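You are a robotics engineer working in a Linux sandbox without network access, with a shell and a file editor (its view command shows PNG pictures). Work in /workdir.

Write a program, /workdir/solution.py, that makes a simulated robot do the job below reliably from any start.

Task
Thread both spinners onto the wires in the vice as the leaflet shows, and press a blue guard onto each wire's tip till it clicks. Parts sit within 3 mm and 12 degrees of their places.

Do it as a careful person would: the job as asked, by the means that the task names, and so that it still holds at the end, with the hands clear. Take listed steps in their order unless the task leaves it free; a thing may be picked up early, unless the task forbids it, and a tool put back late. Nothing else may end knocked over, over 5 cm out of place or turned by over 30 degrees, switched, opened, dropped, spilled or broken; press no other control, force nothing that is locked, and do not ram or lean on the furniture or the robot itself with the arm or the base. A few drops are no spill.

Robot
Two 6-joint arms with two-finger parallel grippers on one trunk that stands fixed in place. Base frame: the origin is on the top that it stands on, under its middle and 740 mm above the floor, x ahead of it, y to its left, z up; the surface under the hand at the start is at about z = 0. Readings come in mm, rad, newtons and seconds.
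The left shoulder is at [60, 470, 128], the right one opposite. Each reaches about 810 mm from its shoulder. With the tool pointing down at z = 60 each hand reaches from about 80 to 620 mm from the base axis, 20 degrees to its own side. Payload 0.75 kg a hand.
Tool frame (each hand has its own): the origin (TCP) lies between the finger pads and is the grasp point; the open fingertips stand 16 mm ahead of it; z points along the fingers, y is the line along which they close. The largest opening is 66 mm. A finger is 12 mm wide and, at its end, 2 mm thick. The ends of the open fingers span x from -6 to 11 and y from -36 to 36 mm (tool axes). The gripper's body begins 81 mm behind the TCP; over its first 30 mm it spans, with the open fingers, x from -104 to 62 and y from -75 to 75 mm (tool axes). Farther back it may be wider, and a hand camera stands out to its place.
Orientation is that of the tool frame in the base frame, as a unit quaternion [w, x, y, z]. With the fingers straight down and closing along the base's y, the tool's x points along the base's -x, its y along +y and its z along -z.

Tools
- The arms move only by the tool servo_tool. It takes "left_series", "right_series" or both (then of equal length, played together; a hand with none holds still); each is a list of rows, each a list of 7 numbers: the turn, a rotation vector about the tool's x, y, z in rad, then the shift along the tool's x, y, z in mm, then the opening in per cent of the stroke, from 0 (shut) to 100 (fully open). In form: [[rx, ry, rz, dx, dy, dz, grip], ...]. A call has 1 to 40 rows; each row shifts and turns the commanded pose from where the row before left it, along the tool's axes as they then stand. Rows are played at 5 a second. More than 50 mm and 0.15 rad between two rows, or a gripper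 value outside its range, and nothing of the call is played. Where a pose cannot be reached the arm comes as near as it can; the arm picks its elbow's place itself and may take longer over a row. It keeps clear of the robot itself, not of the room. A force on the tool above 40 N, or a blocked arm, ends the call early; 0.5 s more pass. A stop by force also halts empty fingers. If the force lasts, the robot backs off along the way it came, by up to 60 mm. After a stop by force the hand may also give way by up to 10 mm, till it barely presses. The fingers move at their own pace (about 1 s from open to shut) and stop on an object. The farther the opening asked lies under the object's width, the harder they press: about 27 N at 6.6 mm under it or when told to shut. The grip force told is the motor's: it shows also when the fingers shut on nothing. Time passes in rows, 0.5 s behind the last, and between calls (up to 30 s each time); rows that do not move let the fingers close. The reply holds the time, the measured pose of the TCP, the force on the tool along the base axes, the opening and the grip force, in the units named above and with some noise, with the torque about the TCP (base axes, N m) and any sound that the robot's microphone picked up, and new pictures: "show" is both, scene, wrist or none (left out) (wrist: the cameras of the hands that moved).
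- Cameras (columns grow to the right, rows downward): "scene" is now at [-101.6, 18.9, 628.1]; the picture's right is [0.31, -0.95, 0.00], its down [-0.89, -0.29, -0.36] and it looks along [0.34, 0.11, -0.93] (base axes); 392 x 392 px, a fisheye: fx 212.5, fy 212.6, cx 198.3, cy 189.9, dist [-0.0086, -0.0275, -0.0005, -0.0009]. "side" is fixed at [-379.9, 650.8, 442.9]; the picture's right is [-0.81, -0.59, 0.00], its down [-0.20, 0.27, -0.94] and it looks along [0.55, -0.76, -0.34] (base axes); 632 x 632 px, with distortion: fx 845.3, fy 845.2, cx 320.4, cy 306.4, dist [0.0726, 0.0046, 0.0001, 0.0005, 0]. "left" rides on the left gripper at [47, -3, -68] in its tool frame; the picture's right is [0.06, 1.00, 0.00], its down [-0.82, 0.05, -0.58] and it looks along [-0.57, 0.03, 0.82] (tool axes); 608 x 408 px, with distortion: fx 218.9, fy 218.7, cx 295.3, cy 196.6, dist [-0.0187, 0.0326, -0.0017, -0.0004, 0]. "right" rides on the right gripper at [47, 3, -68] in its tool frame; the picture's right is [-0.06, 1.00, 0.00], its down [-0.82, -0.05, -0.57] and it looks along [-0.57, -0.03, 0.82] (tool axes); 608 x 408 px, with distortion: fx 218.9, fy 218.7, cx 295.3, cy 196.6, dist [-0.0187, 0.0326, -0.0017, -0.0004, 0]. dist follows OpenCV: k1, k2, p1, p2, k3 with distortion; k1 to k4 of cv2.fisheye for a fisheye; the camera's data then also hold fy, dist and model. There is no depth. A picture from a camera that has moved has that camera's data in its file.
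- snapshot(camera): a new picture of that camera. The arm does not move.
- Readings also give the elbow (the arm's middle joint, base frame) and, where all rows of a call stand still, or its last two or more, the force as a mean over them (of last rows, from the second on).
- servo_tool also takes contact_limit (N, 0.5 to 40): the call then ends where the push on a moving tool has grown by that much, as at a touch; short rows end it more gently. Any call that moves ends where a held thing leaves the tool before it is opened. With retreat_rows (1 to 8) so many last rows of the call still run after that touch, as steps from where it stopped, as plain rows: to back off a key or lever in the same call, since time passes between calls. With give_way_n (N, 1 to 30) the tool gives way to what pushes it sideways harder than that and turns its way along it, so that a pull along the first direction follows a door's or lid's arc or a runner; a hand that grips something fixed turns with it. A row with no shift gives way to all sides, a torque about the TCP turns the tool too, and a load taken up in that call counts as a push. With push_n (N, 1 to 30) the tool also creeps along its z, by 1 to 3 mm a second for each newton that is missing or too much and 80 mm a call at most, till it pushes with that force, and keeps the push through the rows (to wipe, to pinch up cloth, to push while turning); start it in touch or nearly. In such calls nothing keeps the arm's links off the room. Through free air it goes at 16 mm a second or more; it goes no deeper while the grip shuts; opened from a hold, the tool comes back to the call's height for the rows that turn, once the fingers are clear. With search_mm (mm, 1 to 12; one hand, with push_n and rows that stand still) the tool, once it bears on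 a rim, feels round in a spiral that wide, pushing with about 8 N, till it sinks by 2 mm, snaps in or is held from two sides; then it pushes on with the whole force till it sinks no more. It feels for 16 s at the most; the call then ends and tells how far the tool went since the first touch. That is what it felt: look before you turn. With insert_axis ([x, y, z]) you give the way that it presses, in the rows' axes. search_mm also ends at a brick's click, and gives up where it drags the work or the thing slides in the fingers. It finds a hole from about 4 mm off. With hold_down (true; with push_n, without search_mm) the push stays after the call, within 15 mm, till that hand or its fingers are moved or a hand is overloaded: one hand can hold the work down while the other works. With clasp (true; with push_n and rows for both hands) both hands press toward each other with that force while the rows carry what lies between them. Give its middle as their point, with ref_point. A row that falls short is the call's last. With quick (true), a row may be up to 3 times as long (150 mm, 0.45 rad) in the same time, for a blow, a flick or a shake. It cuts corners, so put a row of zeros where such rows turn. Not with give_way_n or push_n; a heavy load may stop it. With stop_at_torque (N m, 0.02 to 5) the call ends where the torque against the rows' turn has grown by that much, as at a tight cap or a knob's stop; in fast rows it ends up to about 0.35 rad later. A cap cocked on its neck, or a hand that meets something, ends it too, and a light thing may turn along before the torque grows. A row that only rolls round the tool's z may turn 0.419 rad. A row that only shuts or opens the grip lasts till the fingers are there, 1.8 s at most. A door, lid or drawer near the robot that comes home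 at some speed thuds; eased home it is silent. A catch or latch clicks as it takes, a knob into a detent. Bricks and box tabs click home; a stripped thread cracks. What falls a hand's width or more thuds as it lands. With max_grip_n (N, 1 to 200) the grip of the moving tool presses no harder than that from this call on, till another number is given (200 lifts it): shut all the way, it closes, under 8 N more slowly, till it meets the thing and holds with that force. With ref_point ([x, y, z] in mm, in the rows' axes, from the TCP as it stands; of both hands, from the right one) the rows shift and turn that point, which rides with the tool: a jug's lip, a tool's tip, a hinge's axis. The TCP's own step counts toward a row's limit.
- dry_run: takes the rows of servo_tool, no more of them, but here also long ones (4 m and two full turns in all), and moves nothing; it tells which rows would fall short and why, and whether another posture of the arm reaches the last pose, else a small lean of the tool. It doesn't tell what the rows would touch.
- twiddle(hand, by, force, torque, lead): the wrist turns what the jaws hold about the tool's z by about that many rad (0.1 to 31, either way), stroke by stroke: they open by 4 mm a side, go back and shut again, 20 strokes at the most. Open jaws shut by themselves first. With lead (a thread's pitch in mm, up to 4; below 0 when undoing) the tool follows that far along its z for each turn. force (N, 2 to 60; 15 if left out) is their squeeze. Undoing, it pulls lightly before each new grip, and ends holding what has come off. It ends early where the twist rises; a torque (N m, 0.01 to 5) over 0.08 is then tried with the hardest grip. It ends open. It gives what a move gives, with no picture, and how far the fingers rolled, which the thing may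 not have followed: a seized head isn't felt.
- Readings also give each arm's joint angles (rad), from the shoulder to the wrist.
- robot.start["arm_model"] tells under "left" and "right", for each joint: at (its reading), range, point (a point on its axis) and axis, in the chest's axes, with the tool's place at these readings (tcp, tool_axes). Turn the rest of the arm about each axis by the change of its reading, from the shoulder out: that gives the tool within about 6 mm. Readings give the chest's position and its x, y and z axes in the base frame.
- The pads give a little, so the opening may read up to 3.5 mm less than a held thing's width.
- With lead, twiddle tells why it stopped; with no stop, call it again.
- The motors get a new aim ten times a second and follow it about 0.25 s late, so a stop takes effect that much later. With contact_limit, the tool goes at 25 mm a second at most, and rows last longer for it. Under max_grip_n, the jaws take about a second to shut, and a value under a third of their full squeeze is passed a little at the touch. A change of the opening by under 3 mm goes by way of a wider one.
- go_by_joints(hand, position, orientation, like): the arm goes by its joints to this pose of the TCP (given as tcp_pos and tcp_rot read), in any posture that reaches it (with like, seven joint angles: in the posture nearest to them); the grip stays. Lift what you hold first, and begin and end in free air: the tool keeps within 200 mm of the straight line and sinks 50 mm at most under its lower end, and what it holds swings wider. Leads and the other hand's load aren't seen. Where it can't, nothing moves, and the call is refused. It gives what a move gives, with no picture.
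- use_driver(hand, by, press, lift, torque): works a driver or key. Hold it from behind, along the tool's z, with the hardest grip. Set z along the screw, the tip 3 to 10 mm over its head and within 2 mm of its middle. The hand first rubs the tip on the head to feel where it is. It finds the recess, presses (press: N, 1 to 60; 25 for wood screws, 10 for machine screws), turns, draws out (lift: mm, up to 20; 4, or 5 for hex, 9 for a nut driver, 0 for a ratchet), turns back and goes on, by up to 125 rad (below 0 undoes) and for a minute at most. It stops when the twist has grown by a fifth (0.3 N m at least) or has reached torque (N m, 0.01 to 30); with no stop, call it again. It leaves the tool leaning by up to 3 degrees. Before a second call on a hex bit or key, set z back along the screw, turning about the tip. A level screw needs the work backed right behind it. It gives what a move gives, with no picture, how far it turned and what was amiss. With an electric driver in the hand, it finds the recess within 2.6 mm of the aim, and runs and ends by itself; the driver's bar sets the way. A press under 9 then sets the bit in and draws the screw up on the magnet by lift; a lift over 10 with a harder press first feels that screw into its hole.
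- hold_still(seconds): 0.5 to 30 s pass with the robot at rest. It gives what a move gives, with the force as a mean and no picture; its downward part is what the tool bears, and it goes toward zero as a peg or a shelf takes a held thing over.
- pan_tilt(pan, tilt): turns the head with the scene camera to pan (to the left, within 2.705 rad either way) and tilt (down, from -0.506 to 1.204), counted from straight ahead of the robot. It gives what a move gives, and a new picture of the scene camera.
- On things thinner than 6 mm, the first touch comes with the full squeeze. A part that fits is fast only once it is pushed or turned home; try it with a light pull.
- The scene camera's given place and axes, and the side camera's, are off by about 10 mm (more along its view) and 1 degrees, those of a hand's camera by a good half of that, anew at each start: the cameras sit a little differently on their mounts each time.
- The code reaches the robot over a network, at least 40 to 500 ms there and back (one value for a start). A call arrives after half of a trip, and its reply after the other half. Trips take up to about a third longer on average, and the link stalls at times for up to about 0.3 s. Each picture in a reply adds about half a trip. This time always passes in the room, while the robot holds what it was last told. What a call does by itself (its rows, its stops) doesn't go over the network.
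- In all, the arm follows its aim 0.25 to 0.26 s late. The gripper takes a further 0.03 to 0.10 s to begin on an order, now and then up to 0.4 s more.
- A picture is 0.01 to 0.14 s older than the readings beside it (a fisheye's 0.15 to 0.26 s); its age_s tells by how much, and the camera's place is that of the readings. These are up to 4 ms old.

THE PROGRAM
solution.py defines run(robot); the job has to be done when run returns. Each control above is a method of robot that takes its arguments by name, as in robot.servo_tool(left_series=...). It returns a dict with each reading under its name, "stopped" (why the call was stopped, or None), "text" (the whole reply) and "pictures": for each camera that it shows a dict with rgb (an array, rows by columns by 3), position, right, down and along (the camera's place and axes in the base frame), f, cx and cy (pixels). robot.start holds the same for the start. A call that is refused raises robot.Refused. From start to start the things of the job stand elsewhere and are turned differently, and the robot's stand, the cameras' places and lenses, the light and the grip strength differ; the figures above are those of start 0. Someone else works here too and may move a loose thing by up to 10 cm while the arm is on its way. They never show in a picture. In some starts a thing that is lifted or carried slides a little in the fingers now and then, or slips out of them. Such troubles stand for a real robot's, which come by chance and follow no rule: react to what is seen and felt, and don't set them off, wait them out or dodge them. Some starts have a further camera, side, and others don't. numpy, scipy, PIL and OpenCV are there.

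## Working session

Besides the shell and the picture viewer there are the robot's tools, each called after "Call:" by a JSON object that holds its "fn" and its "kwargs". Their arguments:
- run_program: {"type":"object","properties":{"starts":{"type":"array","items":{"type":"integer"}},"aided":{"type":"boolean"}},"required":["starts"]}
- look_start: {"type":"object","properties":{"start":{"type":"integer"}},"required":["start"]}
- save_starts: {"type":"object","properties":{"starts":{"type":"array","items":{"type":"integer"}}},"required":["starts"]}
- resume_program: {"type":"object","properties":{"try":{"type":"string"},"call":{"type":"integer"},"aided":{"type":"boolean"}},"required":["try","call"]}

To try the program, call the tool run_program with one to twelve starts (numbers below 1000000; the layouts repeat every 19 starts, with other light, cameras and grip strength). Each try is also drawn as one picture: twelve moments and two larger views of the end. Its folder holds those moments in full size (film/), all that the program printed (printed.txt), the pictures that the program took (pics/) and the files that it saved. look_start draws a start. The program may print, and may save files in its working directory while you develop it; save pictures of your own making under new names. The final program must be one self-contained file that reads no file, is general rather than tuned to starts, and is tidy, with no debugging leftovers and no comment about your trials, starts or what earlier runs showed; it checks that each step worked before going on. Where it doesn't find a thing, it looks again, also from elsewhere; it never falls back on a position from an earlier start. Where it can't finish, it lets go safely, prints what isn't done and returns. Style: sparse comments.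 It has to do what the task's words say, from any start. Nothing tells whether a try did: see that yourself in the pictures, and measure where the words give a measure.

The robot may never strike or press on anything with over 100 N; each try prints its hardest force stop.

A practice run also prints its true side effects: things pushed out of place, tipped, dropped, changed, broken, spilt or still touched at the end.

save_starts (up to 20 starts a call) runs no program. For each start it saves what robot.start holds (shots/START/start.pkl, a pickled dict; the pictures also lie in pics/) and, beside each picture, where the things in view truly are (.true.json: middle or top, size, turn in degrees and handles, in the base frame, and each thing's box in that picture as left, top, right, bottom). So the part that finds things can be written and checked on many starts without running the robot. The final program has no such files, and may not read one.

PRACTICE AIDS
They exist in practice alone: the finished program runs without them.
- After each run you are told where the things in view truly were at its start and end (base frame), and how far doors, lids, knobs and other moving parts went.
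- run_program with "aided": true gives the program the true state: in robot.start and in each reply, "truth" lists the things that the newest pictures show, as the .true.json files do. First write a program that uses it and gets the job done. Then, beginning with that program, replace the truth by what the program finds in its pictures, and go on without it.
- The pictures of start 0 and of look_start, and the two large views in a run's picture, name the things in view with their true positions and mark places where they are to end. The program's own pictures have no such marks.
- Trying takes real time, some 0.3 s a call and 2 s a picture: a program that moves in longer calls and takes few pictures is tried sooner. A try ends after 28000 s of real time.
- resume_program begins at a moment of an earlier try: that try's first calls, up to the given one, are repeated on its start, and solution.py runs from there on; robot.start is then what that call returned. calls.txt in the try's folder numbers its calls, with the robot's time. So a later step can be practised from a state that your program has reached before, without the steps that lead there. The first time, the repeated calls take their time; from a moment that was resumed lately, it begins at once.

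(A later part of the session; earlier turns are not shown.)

```bash
cd /workdir; mkdir -p v; python3 -c "
import pickle, cv2, numpy as np
ims=[]
for i in range(19):
    s=pickle.load(open(f'shots/{i}/start.pkl','rb'))
    im=s['pictures']['side']['rgb'][:,:,::-1].copy()
    im=cv2.resize(im,(632,632))
    cv2.putText(im,str(i),(10,30),0,1,(0,255,0),2)
    ims.append(im)
    print(i,[(c,p['rgb'].shape,p['f'],p['cx'],p['cy'],p['model']) for c,p in s['pictures'].items()], s['pictures']['side']['position'], s['pictures']['scene']['position'])
ims+= [ims[0]*0]*5
for k in range(4):
    cv2.imwrite(f'v/m{k}.png',np.vstack([np.hstack(ims[k*6+r*3:k*6+r*3+3]) for r in range(2)]))
"
```

```text
0 [('scene', (392, 392, 3), 212.5, 198.3, 189.9, 'fisheye'), ('right', (408, 608, 3), 218.9, 295.3, 196.6, 'radial'), ('left', (408, 608, 3), 218.9, 295.3, 196.6, 'radial'), ('side', (632, 632, 3), 845.3, 320.4, 306.4, 'radial')] [-379.9  650.8  442.9] [-101.6   18.9  628.1]
1 [('scene', (392, 392, 3), 212.5, 198.3, 189.9, 'fisheye'), ('right', (408, 608, 3), 218.9, 295.3, 196.6, 'radial'), ('left', (408, 608, 3), 218.9, 295.3, 196.6, 'radial'), ('side', (632, 632, 3), 852.9, 320.4, 306.4, 'radial')] [-163.6  453.3  665.9] [-86.6 -34.5 645.7]
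2 [('scene', (392, 392, 3), 212.5, 198.3, 189.9, 'fisheye'), ('right', (408, 608, 3), 218.9, 295.3, 196.6, 'radial'), ('left', (408, 608, 3), 218.9, 295.3, 196.6, 'radial'), ('side', (632, 632, 3), 849.3, 320.4, 306.4, 'radial')] [-136.3  -61.5  921.9] [-99.9  12.4 628.1]
3 [('scene', (392, 392, 3), 212.5, 198.3, 189.9, 'fisheye'), ('right', (408, 608, 3), 218.9, 295.3, 196.6, 'radial'), ('left', (408, 608, 3), 218.9, 295.3, 196.6, 'radial'), ('side', (632, 632, 3), 723.5, 320.4, 306.4, 'radial')] [-196.5  572.9  483.6] [-86.4  -2.5 637.9]
4 [('scene', (392, 392, 3), 212.5, 198.3, 189.9, 'fisheye'), ('right', (408, 608, 3), 218.9, 295.3, 196.6, 'radial'), ('left', (408, 608, 3), 218.9, 295.3, 196.6, 'radial'), ('side', (632, 632, 3), 852.9, 320.4, 306.4, 'radial')] [-296.   499.7  502. ] [-100.7   15.8  628.1]
5 [('scene', (392, 392, 3), 212.5, 198.3, 189.9, 'fisheye'), ('right', (408, 608, 3), 218.9, 295.3, 196.6, 'radial'), ('left', (408, 608, 3), 218.9, 295.3, 196.6, 'radial'), ('side', (632, 632, 3), 729.9, 320.4, 306.4, 'radial')] [-253.5  570.3  337.2] [-70.3 -43.9 675.8]
6 [('scene', (392, 392, 3), 212.5, 198.3, 189.9, 'fisheye'), ('right', (408, 608, 3), 218.9, 295.3, 196.6, 'radial'), ('left', (408, 608, 3), 218.9, 295.3, 196.6, 'radial'), ('side', (632, 632, 3), 642.8, 320.4, 306.4, 'radial')] [-346.6  747.1  489.9] [-82.4  16.  643.5]
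7 [('scene', (392, 392, 3), 212.5, 198.3, 189.9, 'fisheye'), ('right', (408, 608, 3), 218.9, 295.3, 196.6, 'radial'), ('left', (408, 608, 3), 218.9, 295.3, 196.6, 'radial'), ('side', (632, 632, 3), 742.5, 320.4, 306.4, 'radial')] [-374.3  501.7  426.3] [-110.   -35.7  628.1]
8 [('scene', (392, 392, 3), 212.5, 198.3, 189.9, 'fisheye'), ('right', (408, 608, 3), 218.9, 295.3, 196.6, 'radial'), ('left', (408, 608, 3), 218.9, 295.3, 196.6, 'radial'), ('side', (632, 632, 3), 736.0, 320.4, 306.4, 'radial')] [-318.2  492.7  523.6] [-73.2  -2.  652.7]
9 [('scene', (392, 392, 3), 212.5, 198.3, 189.9, 'fisheye'), ('right', (408, 608, 3), 218.9, 295.3, 196.6, 'radial'), ('left', (408, 608, 3), 218.9, 295.3, 196.6, 'radial'), ('side', (632, 632, 3), 653.0, 320.4, 306.4, 'radial')] [346.  705.3 353.1] [-71.   12.4 657. ]
10 [('scene', (392, 392, 3), 212.5, 198.3, 189.9, 'fisheye'), ('right', (408, 608, 3), 218.9, 295.3, 196.6, 'radial'), ('left', (408, 608, 3), 218.9, 295.3, 196.6, 'radial'), ('side', (632, 632, 3), 740.8, 320.4, 306.4, 'radial')] [401.4 638.  439.1] [-99.7  11.7 628.2]
11 [('scene', (392, 392, 3), 212.5, 198.3, 189.9, 'fisheye'), ('right', (408, 608, 3), 218.9, 295.3, 196.6, 'radial'), ('left', (408, 608, 3), 218.9, 295.3, 196.6, 'radial'), ('side', (632, 632, 3), 852.9, 320.4, 306.4, 'radial')] [-243.8  542.5  501.1] [-80.9 -51.  664. ]
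12 [('scene', (392, 392, 3), 212.5, 198.3, 189.9, 'fisheye'), ('right', (408, 608, 3), 218.9, 295.3, 196.6, 'radial'), ('left', (408, 608, 3), 218.9, 295.3, 196.6, 'radial'), ('side', (632, 632, 3), 852.9, 320.4, 306.4, 'radial')] [-499.5  864.9  462. ] [-103.9  -25.   628.1]
13 [('scene', (392, 392, 3), 212.5, 198.3, 189.9, 'fisheye'), ('right', (408, 608, 3), 218.9, 295.3, 196.6, 'radial'), ('left', (408, 608, 3), 218.9, 295.3, 196.6, 'radial'), ('side', (632, 632, 3), 693.0, 320.4, 306.4, 'radial')] [573.8 648.4 516.8] [-98.7   2.  628.1]
14 [('scene', (392, 392, 3), 212.5, 198.3, 189.9, 'fisheye'), ('right', (408, 608, 3), 218.9, 295.3, 196.6, 'radial'), ('left', (408, 608, 3), 218.9, 295.3, 196.6, 'radial'), ('side', (632, 632, 3), 852.9, 320.4, 306.4, 'radial')] [-608.6  706.   526.7] [-76.5 -20.6 651.6]
15 [('scene', (392, 392, 3), 212.5, 198.3, 189.9, 'fisheye'), ('right', (408, 608, 3), 218.9, 295.3, 196.6, 'radial'), ('left', (408, 608, 3), 218.9, 295.3, 196.6, 'radial'), ('side', (632, 632, 3), 804.4, 320.4, 306.4, 'radial')] [456.2 665.9 493.8] [-98.8  -4.2 628.1]
16 [('scene', (392, 392, 3), 212.5, 198.3, 189.9, 'fisheye'), ('right', (408, 608, 3), 218.9, 295.3, 196.6, 'radial'), ('left', (408, 608, 3), 218.9, 295.3, 196.6, 'radial'), ('side', (632, 632, 3), 852.9, 320.4, 306.4, 'radial')] [-177.2  453.8  669.3] [-78.  -26.5 651.9]
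17 [('scene', (392, 392, 3), 212.5, 198.3, 189.9, 'fisheye'), ('right', (408, 608, 3), 218.9, 295.3, 196.6, 'radial'), ('left', (408, 608, 3), 218.9, 295.3, 196.6, 'radial'), ('side', (632, 632, 3), 852.9, 320.4, 306.4, 'radial')] [-175.5  605.   406.5] [-100.2   13.5  628.1]
18 [('scene', (392, 392, 3), 212.5, 198.3, 189.9, 'fisheye'), ('right', (408, 608, 3), 218.9, 295.3, 196.6, 'radial'), ('left', (408, 608, 3), 218.9, 295.3, 196.6, 'radial'), ('side', (632, 632, 3), 852.9, 320.4, 306.4, 'radial')] [-161.1  535.2  590.3] [-98.6   9.  628.5]
```

View /workdir/v/m0.png

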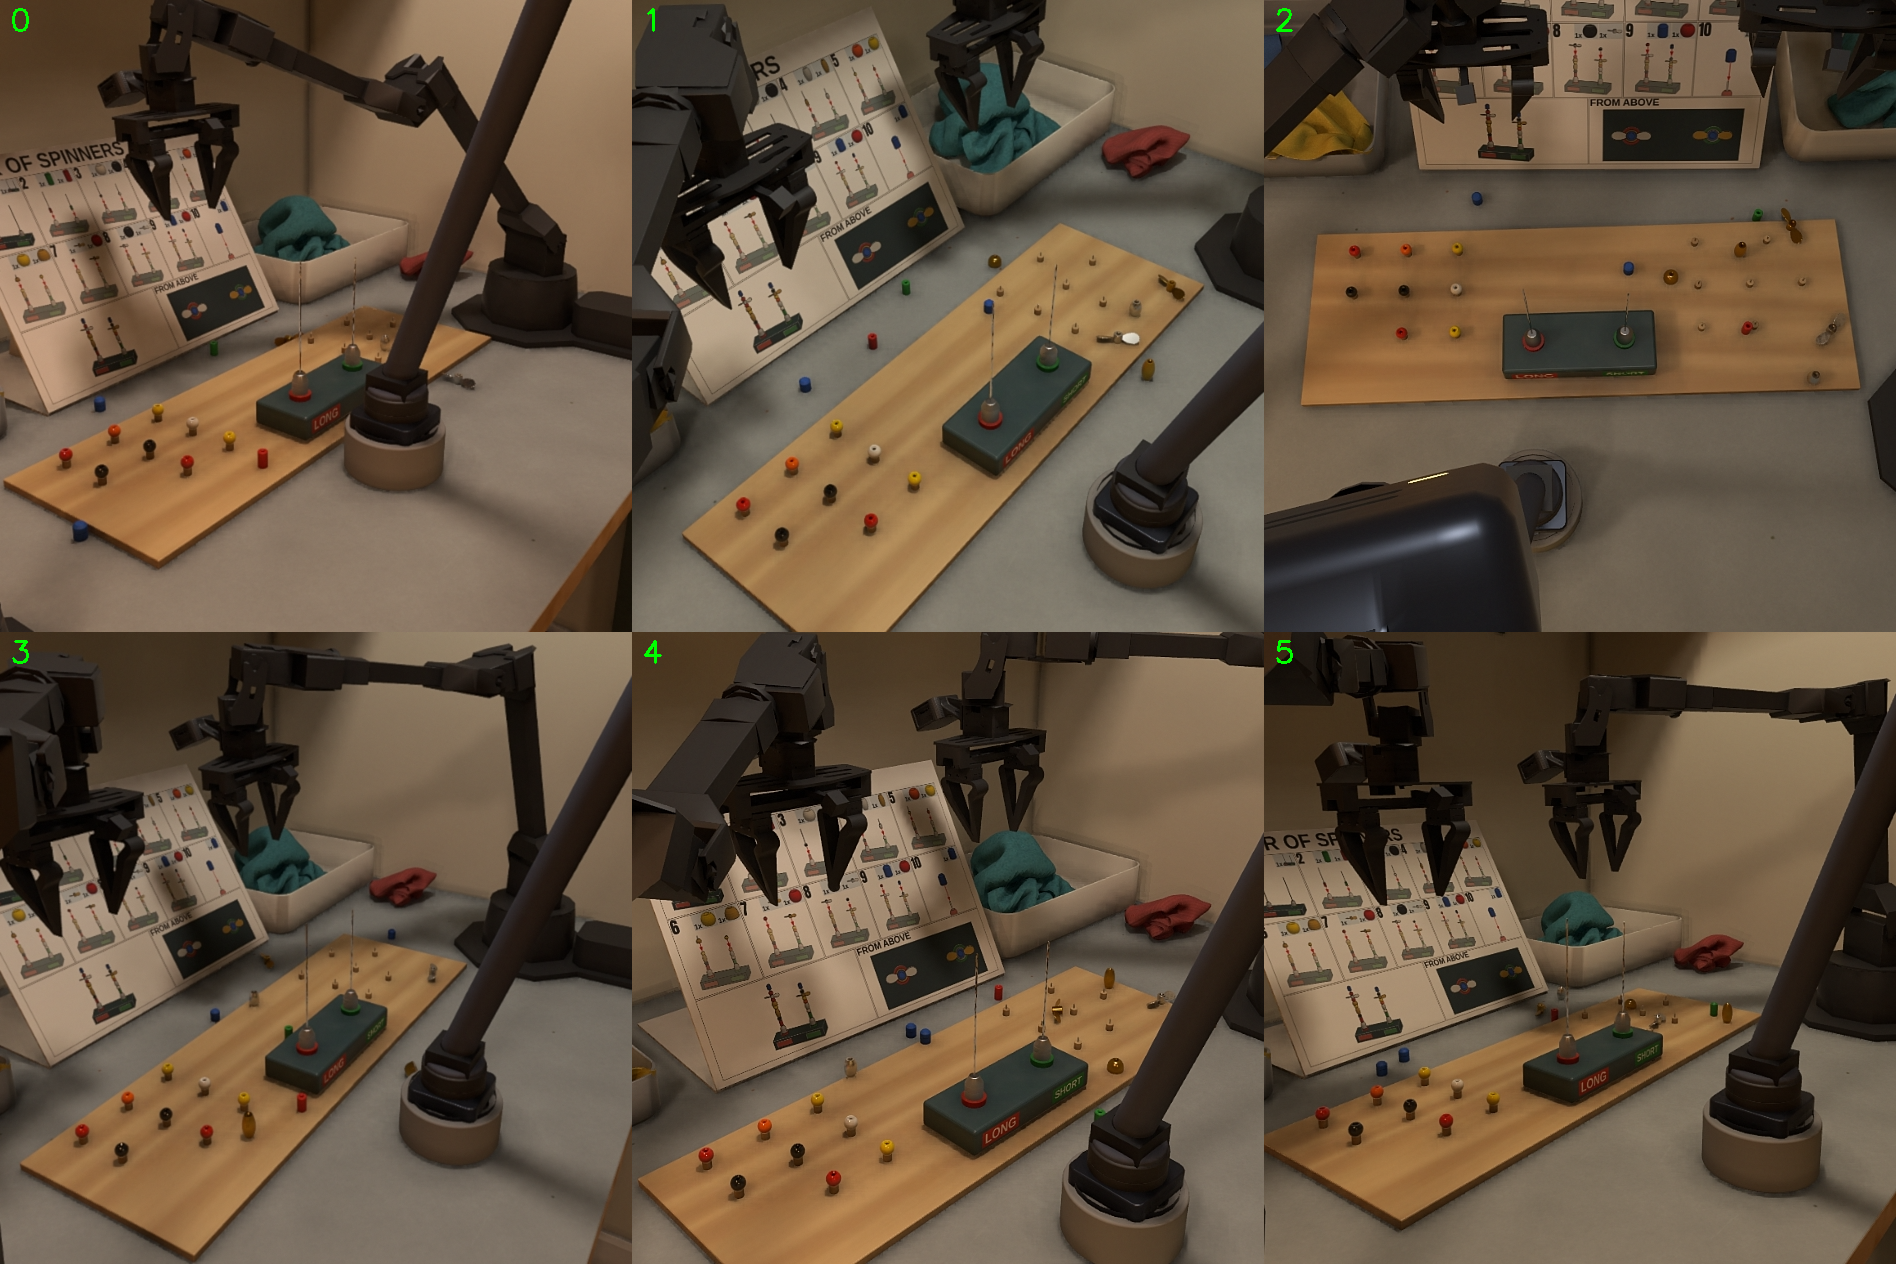

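View /workdir/v/m1.png

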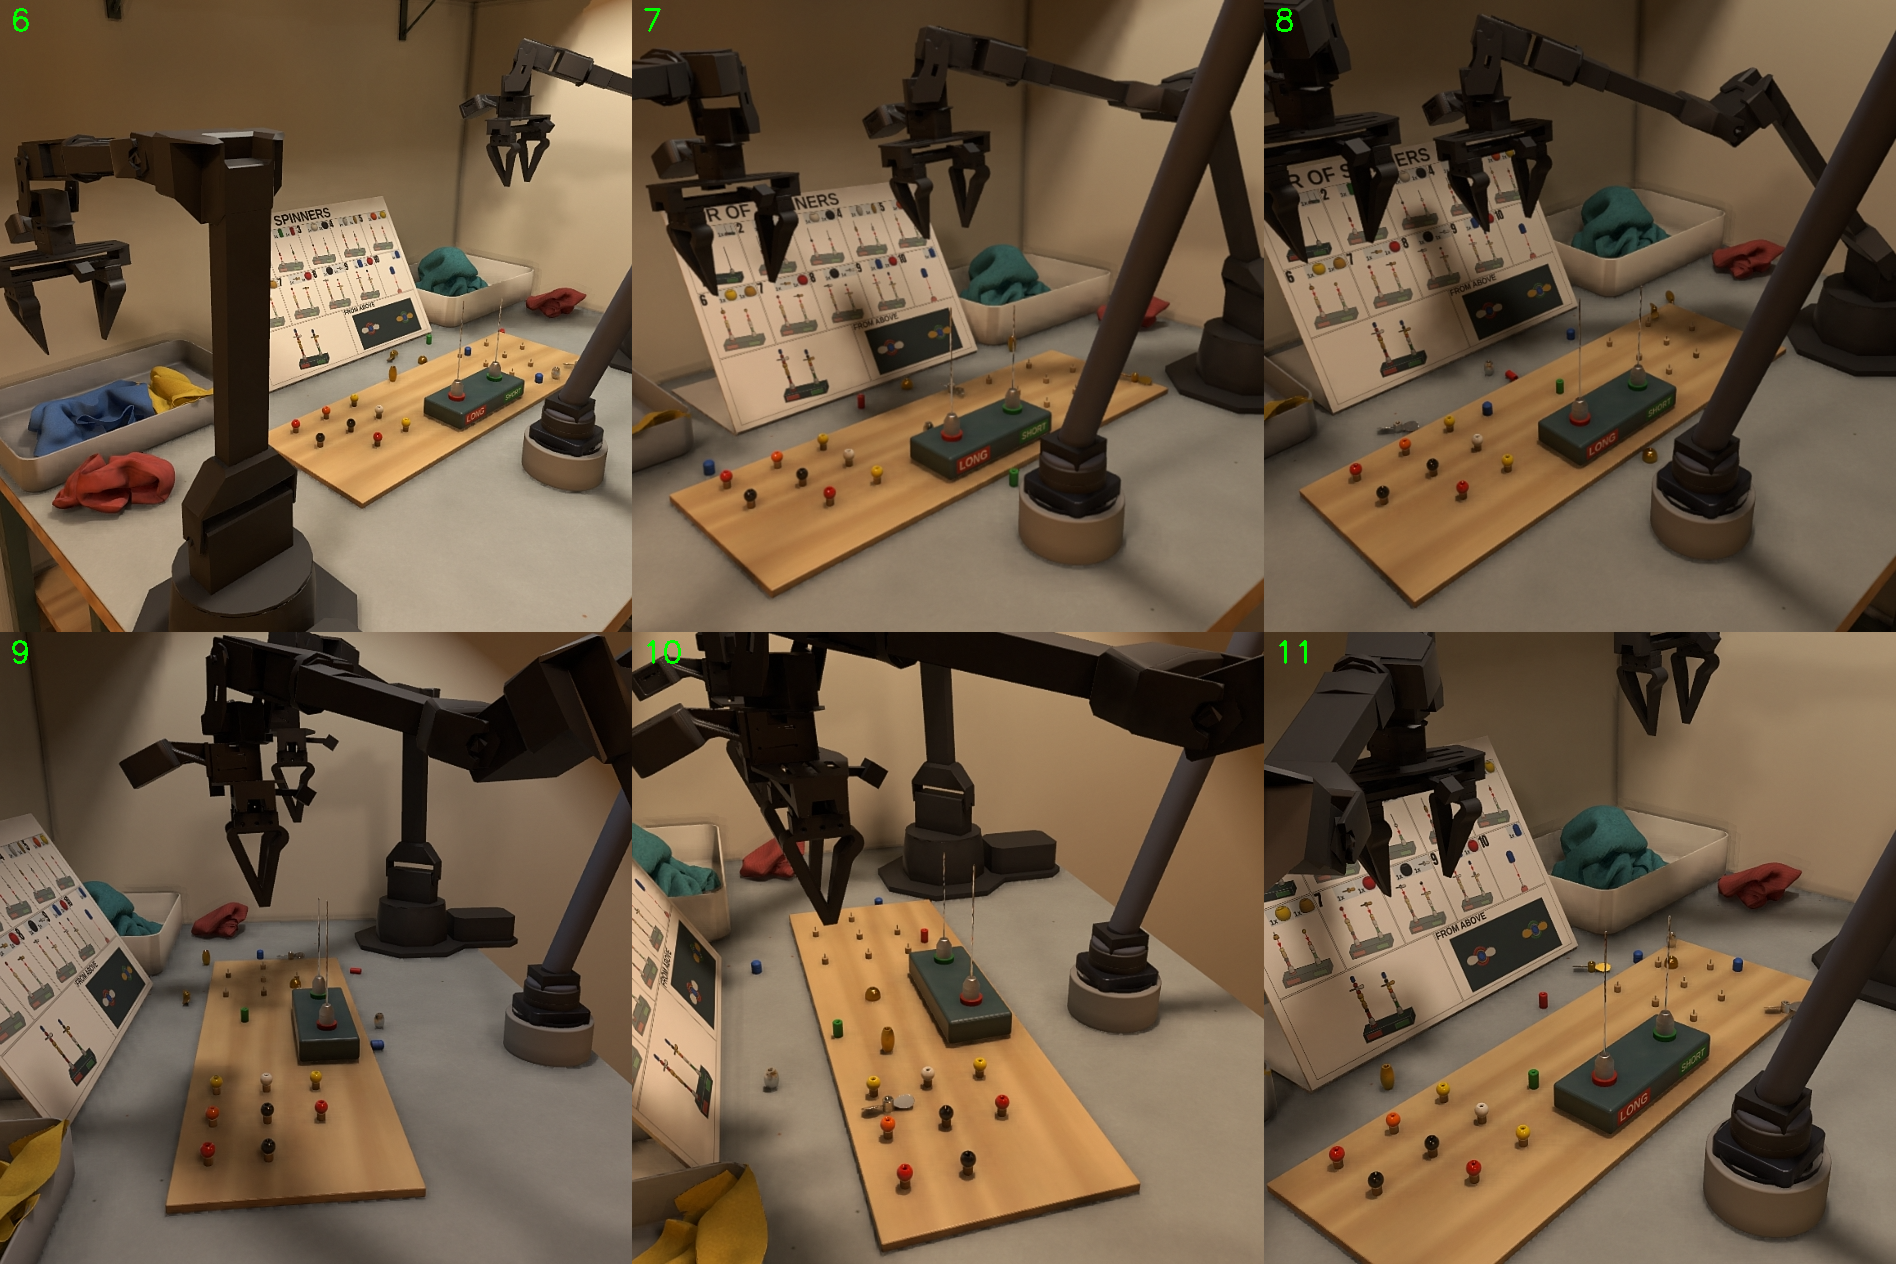

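```bash
cd /workdir; mkdir -p dev; cat > dev/base.py <<'EOF'
import pickle, time
import numpy as np
import cv2
from scipy.spatial.transform import Rotation as Rot

DOWN = np.diag([-1.0, 1.0, -1.0])
LOG = []

def quat_R(q):
    return Rot.from_quat([q[1], q[2], q[3], q[0]]).as_matrix()

def rv(v):
    return Rot.from_rotvec(v).as_matrix()

def pose(r, h):
    return np.array(r[h + '_tcp_pos'], float), quat_R(r[h + '_tcp_rot'])

def rows_to(p0, R0, p1, R1, grip, step=30.0, ang=0.12):
    w = Rot.from_matrix(R0.T @ R1).as_rotvec()
    n = max(1, int(np.ceil(max(np.linalg.norm(p1 - p0) / step, np.linalg.norm(w) / ang))))
    rows = []
    R = R0
    for i in range(n):
        rows.append([*map(float, w / n), *map(float, R.T @ (p1 - p0) / n), float(grip)])
        R = R @ rv(w / n)
    return rows

class Arm:
    def __init__(s, robot, h):
        s.robot, s.h = robot, h
        s.p, s.R = pose(robot.start, h)
        s.grip = 100
    def go(s, p, R=None, grip=None, show=None, step=30.0, tag='', extra=0, **kw):
        R = s.R if R is None else R
        p = np.array(p, float)
        if grip is not None: s.grip = grip
        rows = rows_to(s.p, s.R, p, R, s.grip, step) + [[0, 0, 0, 0, 0, 0, s.grip]] * extra
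        a = {s.h + '_series': rows}
        if show: a['show'] = show
        r = s.robot.servo_tool(**a, **kw)
        s.p, s.R = p, R
        pm, Rm = pose(r, s.h)
        LOG.append(dict(r, tag=tag, hand=s.h, cmd=(p, R)))
        print(tag, s.h, 't', r['t'], 'cmd', p.round(1), 'err', (pm - p).round(1), 'rot', np.degrees(Rot.from_matrix(Rm @ R.T).as_rotvec()).round(2), 'F', r[s.h + '_wrist_force'], r['stopped'])
        return r

def dump(robot):
    pickle.dump((robot.start, LOG), open('log.pkl', 'wb'))
EOF
cat > dev/e1.py <<'EOF'
def run(robot):
    L, Rr = Arm(robot, 'left'), Arm(robot, 'right')
    print([m for m in dir(robot) if not m.startswith('_')])
    r = Rr.go(Rr.p, tag='still')
    print(r['text'])
    for i in range(3):
        Rr.go(Rr.p, tag='still')
    Rr.go([250, -250, 260], DOWN, tag='away')
    L.go([250, 300, 260], DOWN, tag='away')
    r = robot.pan_tilt(pan=0, tilt=1.0)
    LOG.append(dict(r, tag='head'))
    print(r['text'])
    for y in (-120, -40, 40):
        for (x, z, a) in ((400, 190, 25), (370, 130, 25)):
            Rr.go([x, y, z], rv([0, -np.radians(a), 0]) @ DOWN, show='wrist', tag='leaf')
        Rr.go([380, y, 220])
    Rr.go([250, -250, 260], DOWN, tag='away')
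    dump(robot)
EOF
cat dev/base.py dev/e1.py > solution.py
```

```text
(no output)
```

Call:
{"fn": "run_program", "kwargs": {"starts": [1], "aided": true}}

```text
start 1: the program ran to its end; ended at 25 s after 17 calls; force stops 0; side effects: none; picture: runs/003_start1/film.png
truly, at the start (base frame, mm): red sleeve middle [362.0, -34.0, 9.0], turned 34.0 degrees; black bead middle [243.0, 149.0, 22.0], turned -90.0 degrees; brass spinner body middle [94.0, -185.0, 13.0], turned 148.0 degrees; yellow bead middle [295.0, 89.0, 22.0], turned -90.0 degrees; brass bell weight middle [345.0, -243.0, 7.0], turned 166.0 degrees; red bead middle [191.0, 149.0, 22.0], turned -90.0 degrees; silver twin blade middle [145.0, -207.0, 15.0], turned 34.0 degrees; red bead middle [295.0, 209.0, 22.0], turned -90.0 degrees; green sleeve middle [396.0, -130.0, 9.0], turned 96.0 degrees; white bead middle [243.0, 89.0, 22.0], turned -90.0 degrees; silver spinner body middle [153.0, -259.0, 19.0], turned 54.0 degrees; orange bead middle [295.0, 149.0, 22.0], turned -90.0 degrees; yellow bead middle [191.0, 89.0, 22.0], turned -90.0 degrees; brass twin blade middle [142.0, -325.0, 15.0], turned 152.0 degrees; black bead middle [243.0, 209.0, 22.0], turned -90.0 degrees; blue tip guard middle [290.0, -158.0, 17.0], turned 85.0 degrees
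truly, at the end (base frame, mm): red sleeve middle [362.0, -34.0, 9.0], turned 34.0 degrees; black bead middle [243.0, 149.0, 22.0], turned -90.0 degrees; brass spinner body middle [94.0, -185.0, 13.0], turned 148.0 degrees; yellow bead middle [295.0, 89.0, 22.0], turned -90.0 degrees; brass bell weight middle [345.0, -243.0, 7.0], turned 166.0 degrees; red bead middle [191.0, 149.0, 22.0], turned -90.0 degrees; silver twin blade middle [145.0, -207.0, 15.0], turned 34.0 degrees; red bead middle [295.0, 209.0, 22.0], turned -90.0 degrees; green sleeve middle [396.0, -130.0, 9.0], turned 96.0 degrees; white bead middle [243.0, 89.0, 22.0], turned -90.0 degrees; silver spinner body middle [153.0, -259.0, 19.0], turned 54.0 degrees; orange bead middle [295.0, 149.0, 22.0], turned -90.0 degrees; yellow bead middle [191.0, 89.0, 22.0], turned -90.0 degrees; brass twin blade middle [142.0, -325.0, 15.0], turned 152.0 degrees; black bead middle [243.0, 209.0, 22.0], turned -90.0 degrees; blue tip guard middle [290.0, -158.0, 17.0], turned 85.0 degrees
 z of: [2.269, -3.665]
chest position: [-0.1, -0.1, 128.1]
chest axes: [[1.0, 0.0, 0.0], [0.0, 1.0, 0.0], [0.0, 0.0, 1.0]]
head pan, tilt: [-0.438, 0.955]
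still right t 1.7 cmd [ 348.6 -229.6  229.9] err [0. 0. 0.] rot [0. 0. 0.] F [-0.4, -0.5, -0.1] None
still right t 2.6 cmd [ 348.6 -229.6  229.9] err [0.  0.1 0. ] rot [0. 0. 0.] F [-1.0, -0.8, -0.4] None
still right t 3.4 cmd [ 348.6 -229.6  229.9] err [0.  0.1 0. ] rot [0. 0. 0.] F [-0.7, -0.9, -1.0] None
away right t 4.9 cmd [ 250. -250.  260.] err [2.5 0.  0.7] rot [ 0.11 -0.23  0.23] F [3.2, 3.5, 2.8] None
away left t 6.9 cmd [250. 300. 260.] err [ 0.9 -1.2  0.9] rot [-0.34 -0.34  0.11] F [2.0, -2.6, 2.0] None
t: 8.3
left_tcp_pos: [250.1, 299.3, 260.1]
left_tcp_rot: [0.002, -0.001, 1.0, -0.003]
left_wrist_force: [1.8, -3.2, 2.6]
left_moment: [0.05, 0.02, 0.08]
left_width: 66.1
left_finger_force: 0.1
left_joint angles: [0.73, -0.342, 0.0, 1.815, 0.003, 1.663, 0.731]
left_elbow: [27.2, 503.0, 432.9]
right_tcp_pos: [251.5, -250.7, 260.0]
right_tcp_rot: [0.002, -0.001, 1.0, -0.001]
right_wrist_force: [2.8, 2.7, 2.1]
right_moment: [0.04, 0.0, 0.05]
right_width: 65.8
right_finger_force: 0.0
right_joint angles: [0.855, -0.222, 0.0, 1.707, -0.003, 1.656, 0.852]
right_elbow: [56.0, -476.3, 434.7]
chest position: [-0.1, -0.1, 128.1]
chest axes: [[1.0, 0.0, 0.0], [0.0, 1.0, 0.0], [0.0, 0.0, 1.0]]
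head pan, tilt: [-0.002, 0.998]
leaf right t 10.7 cmd [ 400. -120.  190.] err [-1.8 -5.1 -1.7] rot [-0.67  0.4  -0.15] F [-4.0, -5.4, -2.6] None
leaf right t 12.0 cmd [ 370. -120.  130.] err [ 2.  -1.5 -0.8] rot [-0.67  0.18 -0.15] F [3.6, 4.3, 0.9] None
 right t 13.5 cmd [ 380. -120.  220.] err [ -1.7   0.4 -11.3] rot [-1.39  0.63 -0.07] F [-0.9, 0.1, -2.6] None
leaf right t 14.8 cmd [400. -40. 190.] err [-0.8 -3.3 -2.6] rot [-0.75  0.18  0.19] F [-5.5, -7.7, -3.0] None
leaf right t 16.1 cmd [370. -40. 130.] err [ 3.6 -0.7 -9.6] rot [-1.28  0.4  -0.05] F [5.2, 7.3, 0.1] None
 right t 17.6 cmd [380. -40. 220.] err [-0.5  0.2 -8.1] rot [-1.06  0.18  0.  ] F [-2.2, -4.3, -2.8] None
leaf right t 18.9 cmd [400.  40. 190.] err [ -3.6 -21.4   7. ] rot [-0.4   0.04 -0.32] F [-2.6, -4.2, -0.1] None
leaf right t 20.2 cmd [370.  40. 130.] err [ -3.5 -20.8  -5.5] rot [-1.55  0.4   0.13] F [6.8, 10.7, 1.6] None
 right t 21.7 cmd [380.  40. 220.] err [ -8.5 -20.6  -0.2] rot [-0.5  -0.07  0.12] F [-1.9, -4.1, -0.7] None
away right t 24.8 cmd [ 250. -250.  260.] err [ -5.  -19.    1.5] rot [ 0.34 -0.57 -0.34] F [2.1, 3.4, 2.1] None
```

```bash
cd /workdir; ls -R runs/003_start1 | head -80; head -30 runs/003_start1/printed.txt; cat runs/003_start1/calls.txt | cut -c1-200 | head -20
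```

```text
runs/003_start1:
calls.txt
film
film.png
log.pkl
pics
printed.txt
solution.py

runs/003_start1/film:
00_0s.png
01_7s.png
02_7s.png
03_8s.png
04_8s.png
05_14s.png
06_14s.png
07_19s.png
08_19s.png
09_25s.png
10_25s.png
11_25s.png

runs/003_start1/pics:
000_left.json
000_left.png
000_right.json
000_right.png
000_scene.json
000_scene.png
000_side.json
000_side.png
008_scene.json
008_scene.png
009_right.json
009_right.png
010_right.json
010_right.png
013_right.json
013_right.png
014_right.json
014_right.png
016_right.json
016_right.png
018_right.json
018_right.png
['Refused', 'start']
still right t 0.9 cmd [ 348.6 -229.6  229.9] err [0. 0. 0.] rot [0. 0. 0.] F [-0.3, -1.4, -0.7] None
t: 0.9
left_tcp_pos: [329.5, 125.3, 229.1]
left_tcp_rot: [-0.008, 0.003, 1.0, 0.01]
left_wrist_force: [-1.4, 2.6, -1.6]
left_mean force: [-1.43, 1.7, -1.23]
left_moment: [-0.03, -0.03, -0.01]
left_width: 66.1
left_finger_force: 0.1
left_joint angles: [0.908, 0.295, 0.0, 1.171, 0.0, 1.7, 0.901]
left_elbow: [148.9, 358.3, 396.7]
right_tcp_pos: [348.6, -229.6, 229.9]
right_tcp_rot: [-0.009, -0.003, 1.0, -0.007]
right_wrist_force: [-0.3, -1.4, -0.7]
right_mean force: [-0.67, -0.84, -0.42]
right_moment: [0.07, -0.06, 0.0]
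right_width: 65.8
right_finger_force: 0.1
right_joint angles: [0.695, 0.068, 0.0, 1.482, 0.0, 1.614, 0.688]
right_elbow: [120.5, -419.1, 423.9]
right joints allow a turn about the tool's z of: [2.269, -3.665]
chest position: [-0.1, -0.1, 128.1]
chest axes: [[1.0, 0.0, 0.0], [0.0, 1.0, 0.0], [0.0, 0.0, 1.0]]
head pan, tilt: [-0.438, 0.955]
still right t 1.7 cmd [ 348.6 -229.6  229.9] err [0. 0. 0.] rot [0. 0. 0.] F [-0.4, -0.5, -0.1] None
still right t 2.6 cmd [ 348.6 -229.6  229.9] err [0.  0.1 0. ] rot [0. 0. 0.] F [-1.0, -0.8, -0.4] None
still right t 3.4 cmd [ 348.6 -229.6  229.9] err [0.  0.1 0. ] rot [0. 0. 0.] F [-0.7, -0.9, -1.0] None
away right t 4.9 cmd [ 250. -250.  260.] err [2.5 0.  0.7] rot [ 0.11 -0.23  0.23] F [3.2, 3.5, 2.8] None
away left t 6.9 cmd [250. 300. 260.] err [ 0.9 -1.2  0.9] rot [-0.34 -0.34  0.11] F [2.0, -2.6, 2.0] None
1 0.9 s servo_tool
2 1.7 s servo_tool
3 2.6 s servo_tool
4 3.4 s servo_tool
5 4.9 s servo_tool
6 6.9 s servo_tool
7 8.3 s pan_tilt
8 10.7 s servo_tool
9 12.0 s servo_tool
10 13.5 s servo_tool
11 14.8 s servo_tool
12 16.1 s servo_tool
13 17.6 s servo_tool
14 18.9 s servo_tool
15 20.2 s servo_tool
16 21.7 s servo_tool
17 24.8 s servo_tool
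```

View /workdir/runs/003_start1/film.png

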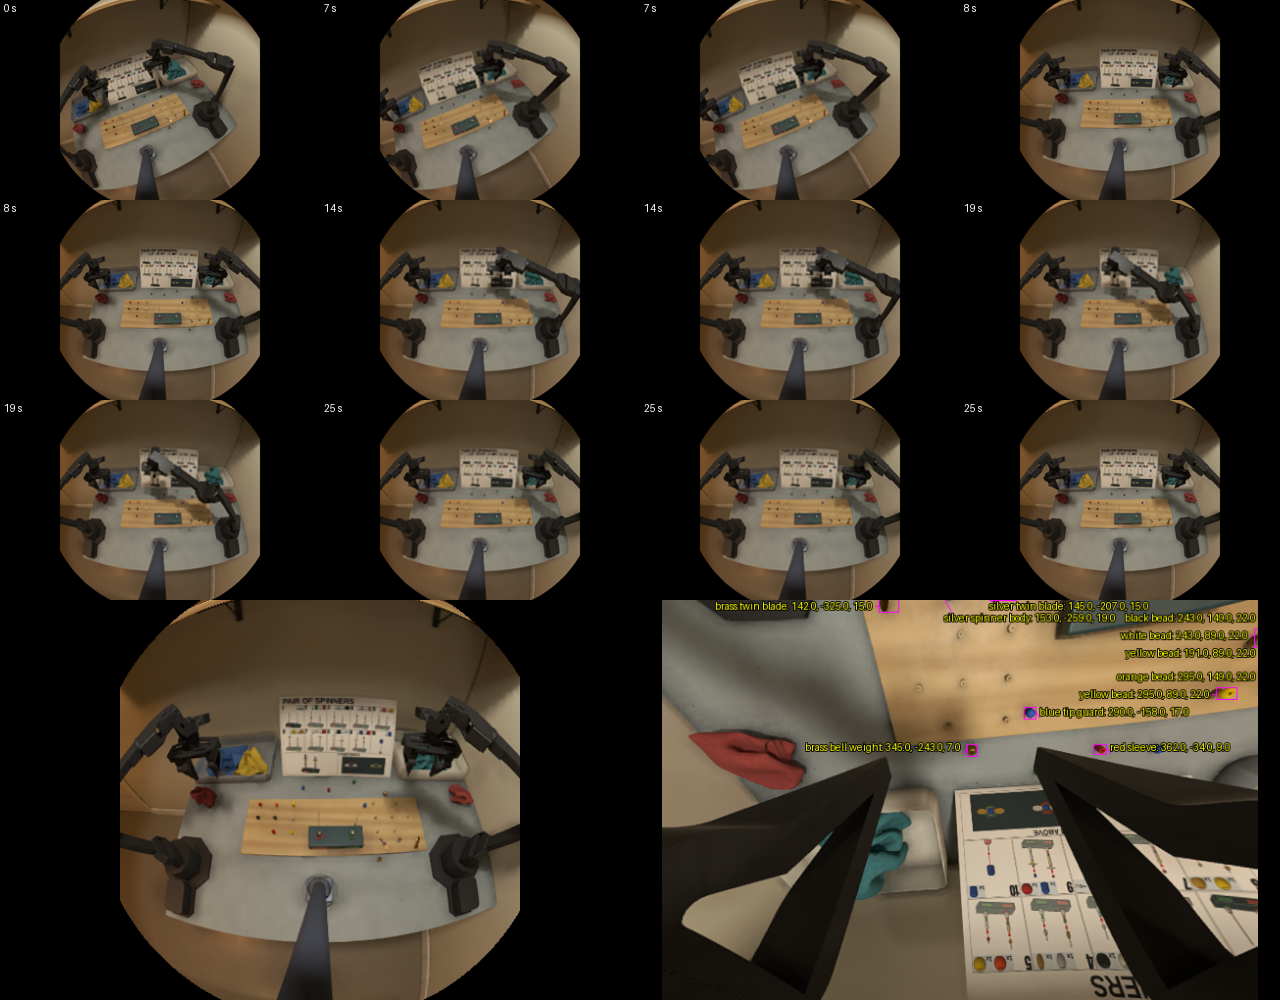

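```bash
cd /workdir; python3 -c "
import cv2,numpy as np
ims=[cv2.imread(f'runs/003_start1/pics/{n}_right.png')[::-1,::-1] for n in ['009','010','013','014','016','018']]
m=np.vstack([np.hstack(ims[i*2:i*2+2]) for i in range(3)])
cv2.imwrite('v/a.png',cv2.resize(m,None,fx=1.5,fy=1.5,interpolation=cv2.INTER_CUBIC))
"
```

```text
(no output)
```

View /workdir/v/a.png

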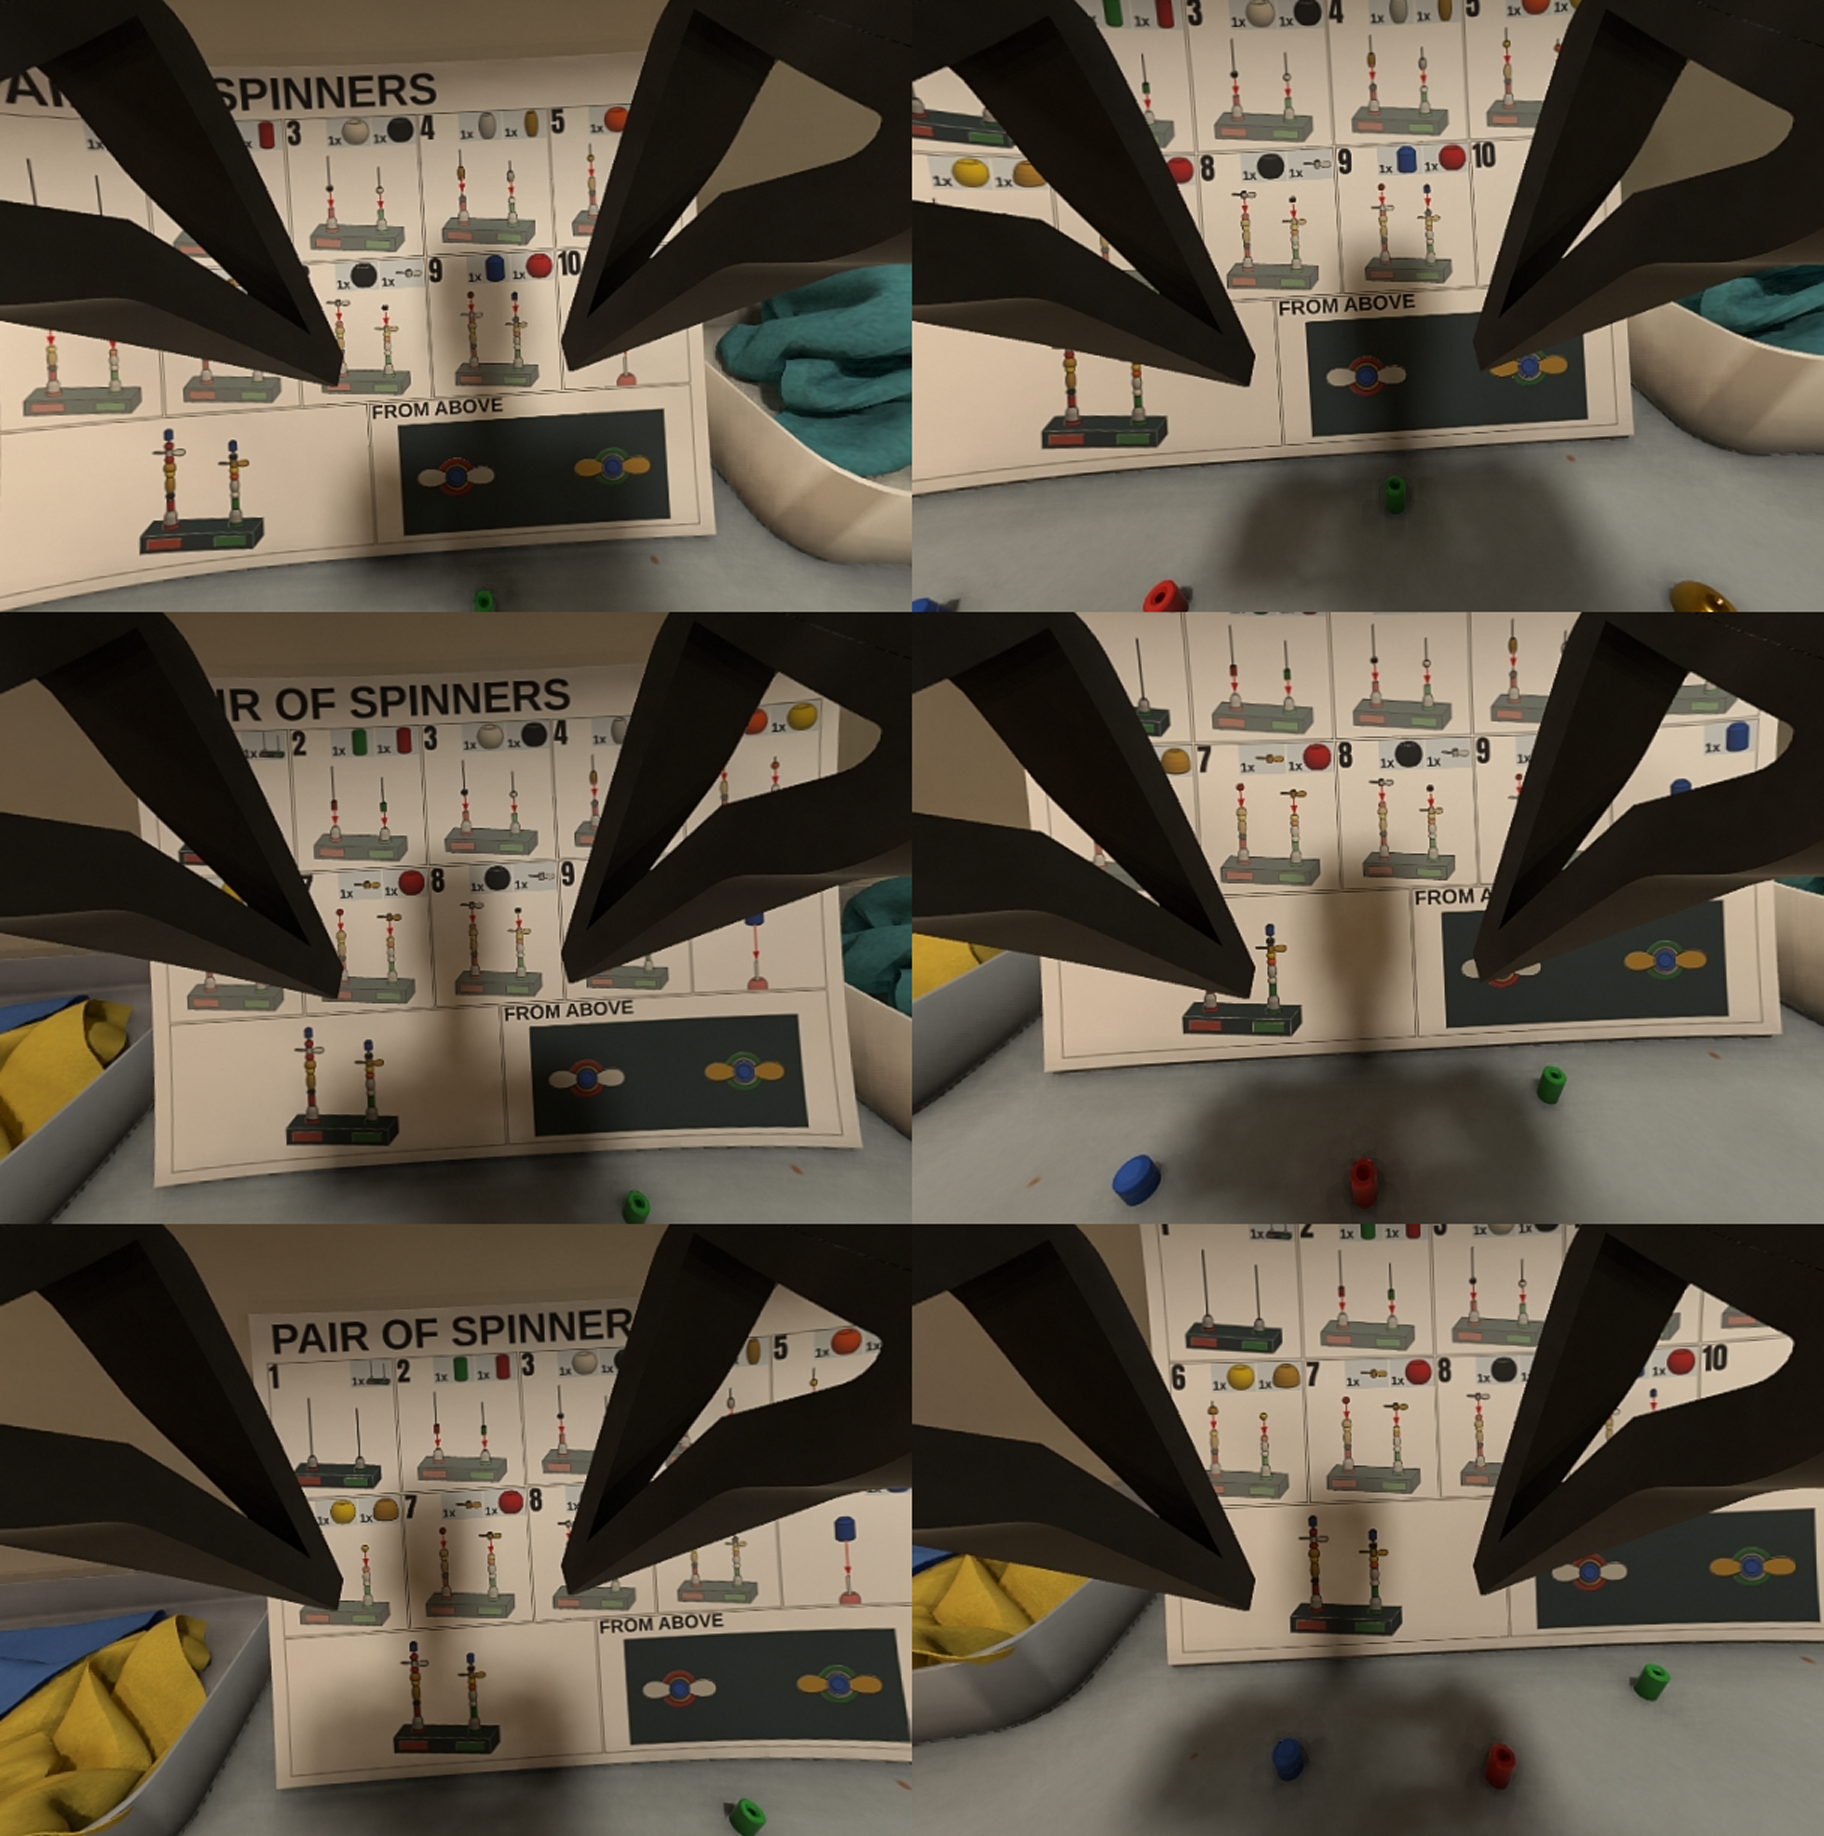

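```bash
cd /workdir
cat > dev/cam.py <<'EOF'
import numpy as np, cv2, json, pickle
def camR(p):
    R=np.array([p['right'],p['down'],p['along']],float)
    u,_,vt=np.linalg.svd(R); return u@vt
def K(p): return np.array([[p['f'],0,p['cx']],[0,p['fy'],p['cy']],[0,0,1.]])
def proj_cam(p,Q):
    Q=np.asarray(Q,float).reshape(-1,3)
    d=p['dist']
    if p['model']=='fisheye':
        r=np.hypot(Q[:,0],Q[:,1])+1e-9; th=np.arctan2(r,Q[:,2]); t2=th*th
        s=th*(1+t2*(d[0]+t2*(d[1]+t2*(d[2]+t2*d[3]))))/r
        x,y=Q[:,0]*s,Q[:,1]*s
    else:
        a,b=Q[:,0]/Q[:,2],Q[:,1]/Q[:,2]; r2=a*a+b*b
        k=1+r2*(d[0]+r2*(d[1]+r2*d[4]))
        x=a*k+2*d[2]*a*b+d[3]*(r2+2*a*a); y=b*k+d[2]*(r2+2*b*b)+2*d[3]*a*b
    return np.c_[x*p['f']+p['cx'],y*p['fy']+p['cy']]
def proj(p,P):
    return proj_cam(p,(np.asarray(P,float).reshape(-1,3)-p['position'])@camR(p).T)
def rays_cam(p,uv):
    uv=np.asarray(uv,float).reshape(-1,1,2)
    if p['model']=='fisheye': n=cv2.fisheye.undistortPoints(uv,K(p),np.array(p['dist'],float))
    else: n=cv2.undistortPointsIter(uv,K(p),np.array(p['dist'],float),None,None,(3,50,1e-9))
    n=np.c_[n.reshape(-1,2),np.ones(len(uv))]
    return n/np.linalg.norm(n,axis=1)[:,None]
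def rays(p,uv): return rays_cam(p,uv)@camR(p)
def on_plane(p,uv,z):
    d=rays(p,uv); return p['position']+d*((z-p['position'][2])/d[:,2])[:,None]
def start(i): return pickle.load(open(f'/workdir/shots/{i}/start.pkl','rb'))
def truth(i,c): return json.load(open(f'/workdir/shots/{i}/pics/000_{c}.true.json'))['things']
EOF
python3 -c "
import sys; sys.path.insert(0,'dev')
from cam import *
ims=[]
for i,(x,y) in ((4,(300,300)),(11,(290,290)),(9,(230,250)),(10,(230,210))):
    p=start(i)['pictures']['side']
    im=p['rgb'][y:y+210,x:x+190,::-1]
    ims.append(cv2.resize(im,None,fx=4,fy=4,interpolation=cv2.INTER_CUBIC))
cv2.imwrite('v/a.png',np.vstack([np.hstack(ims[:2]),np.hstack(ims[2:])]))
"
```

```text
(no output)
```

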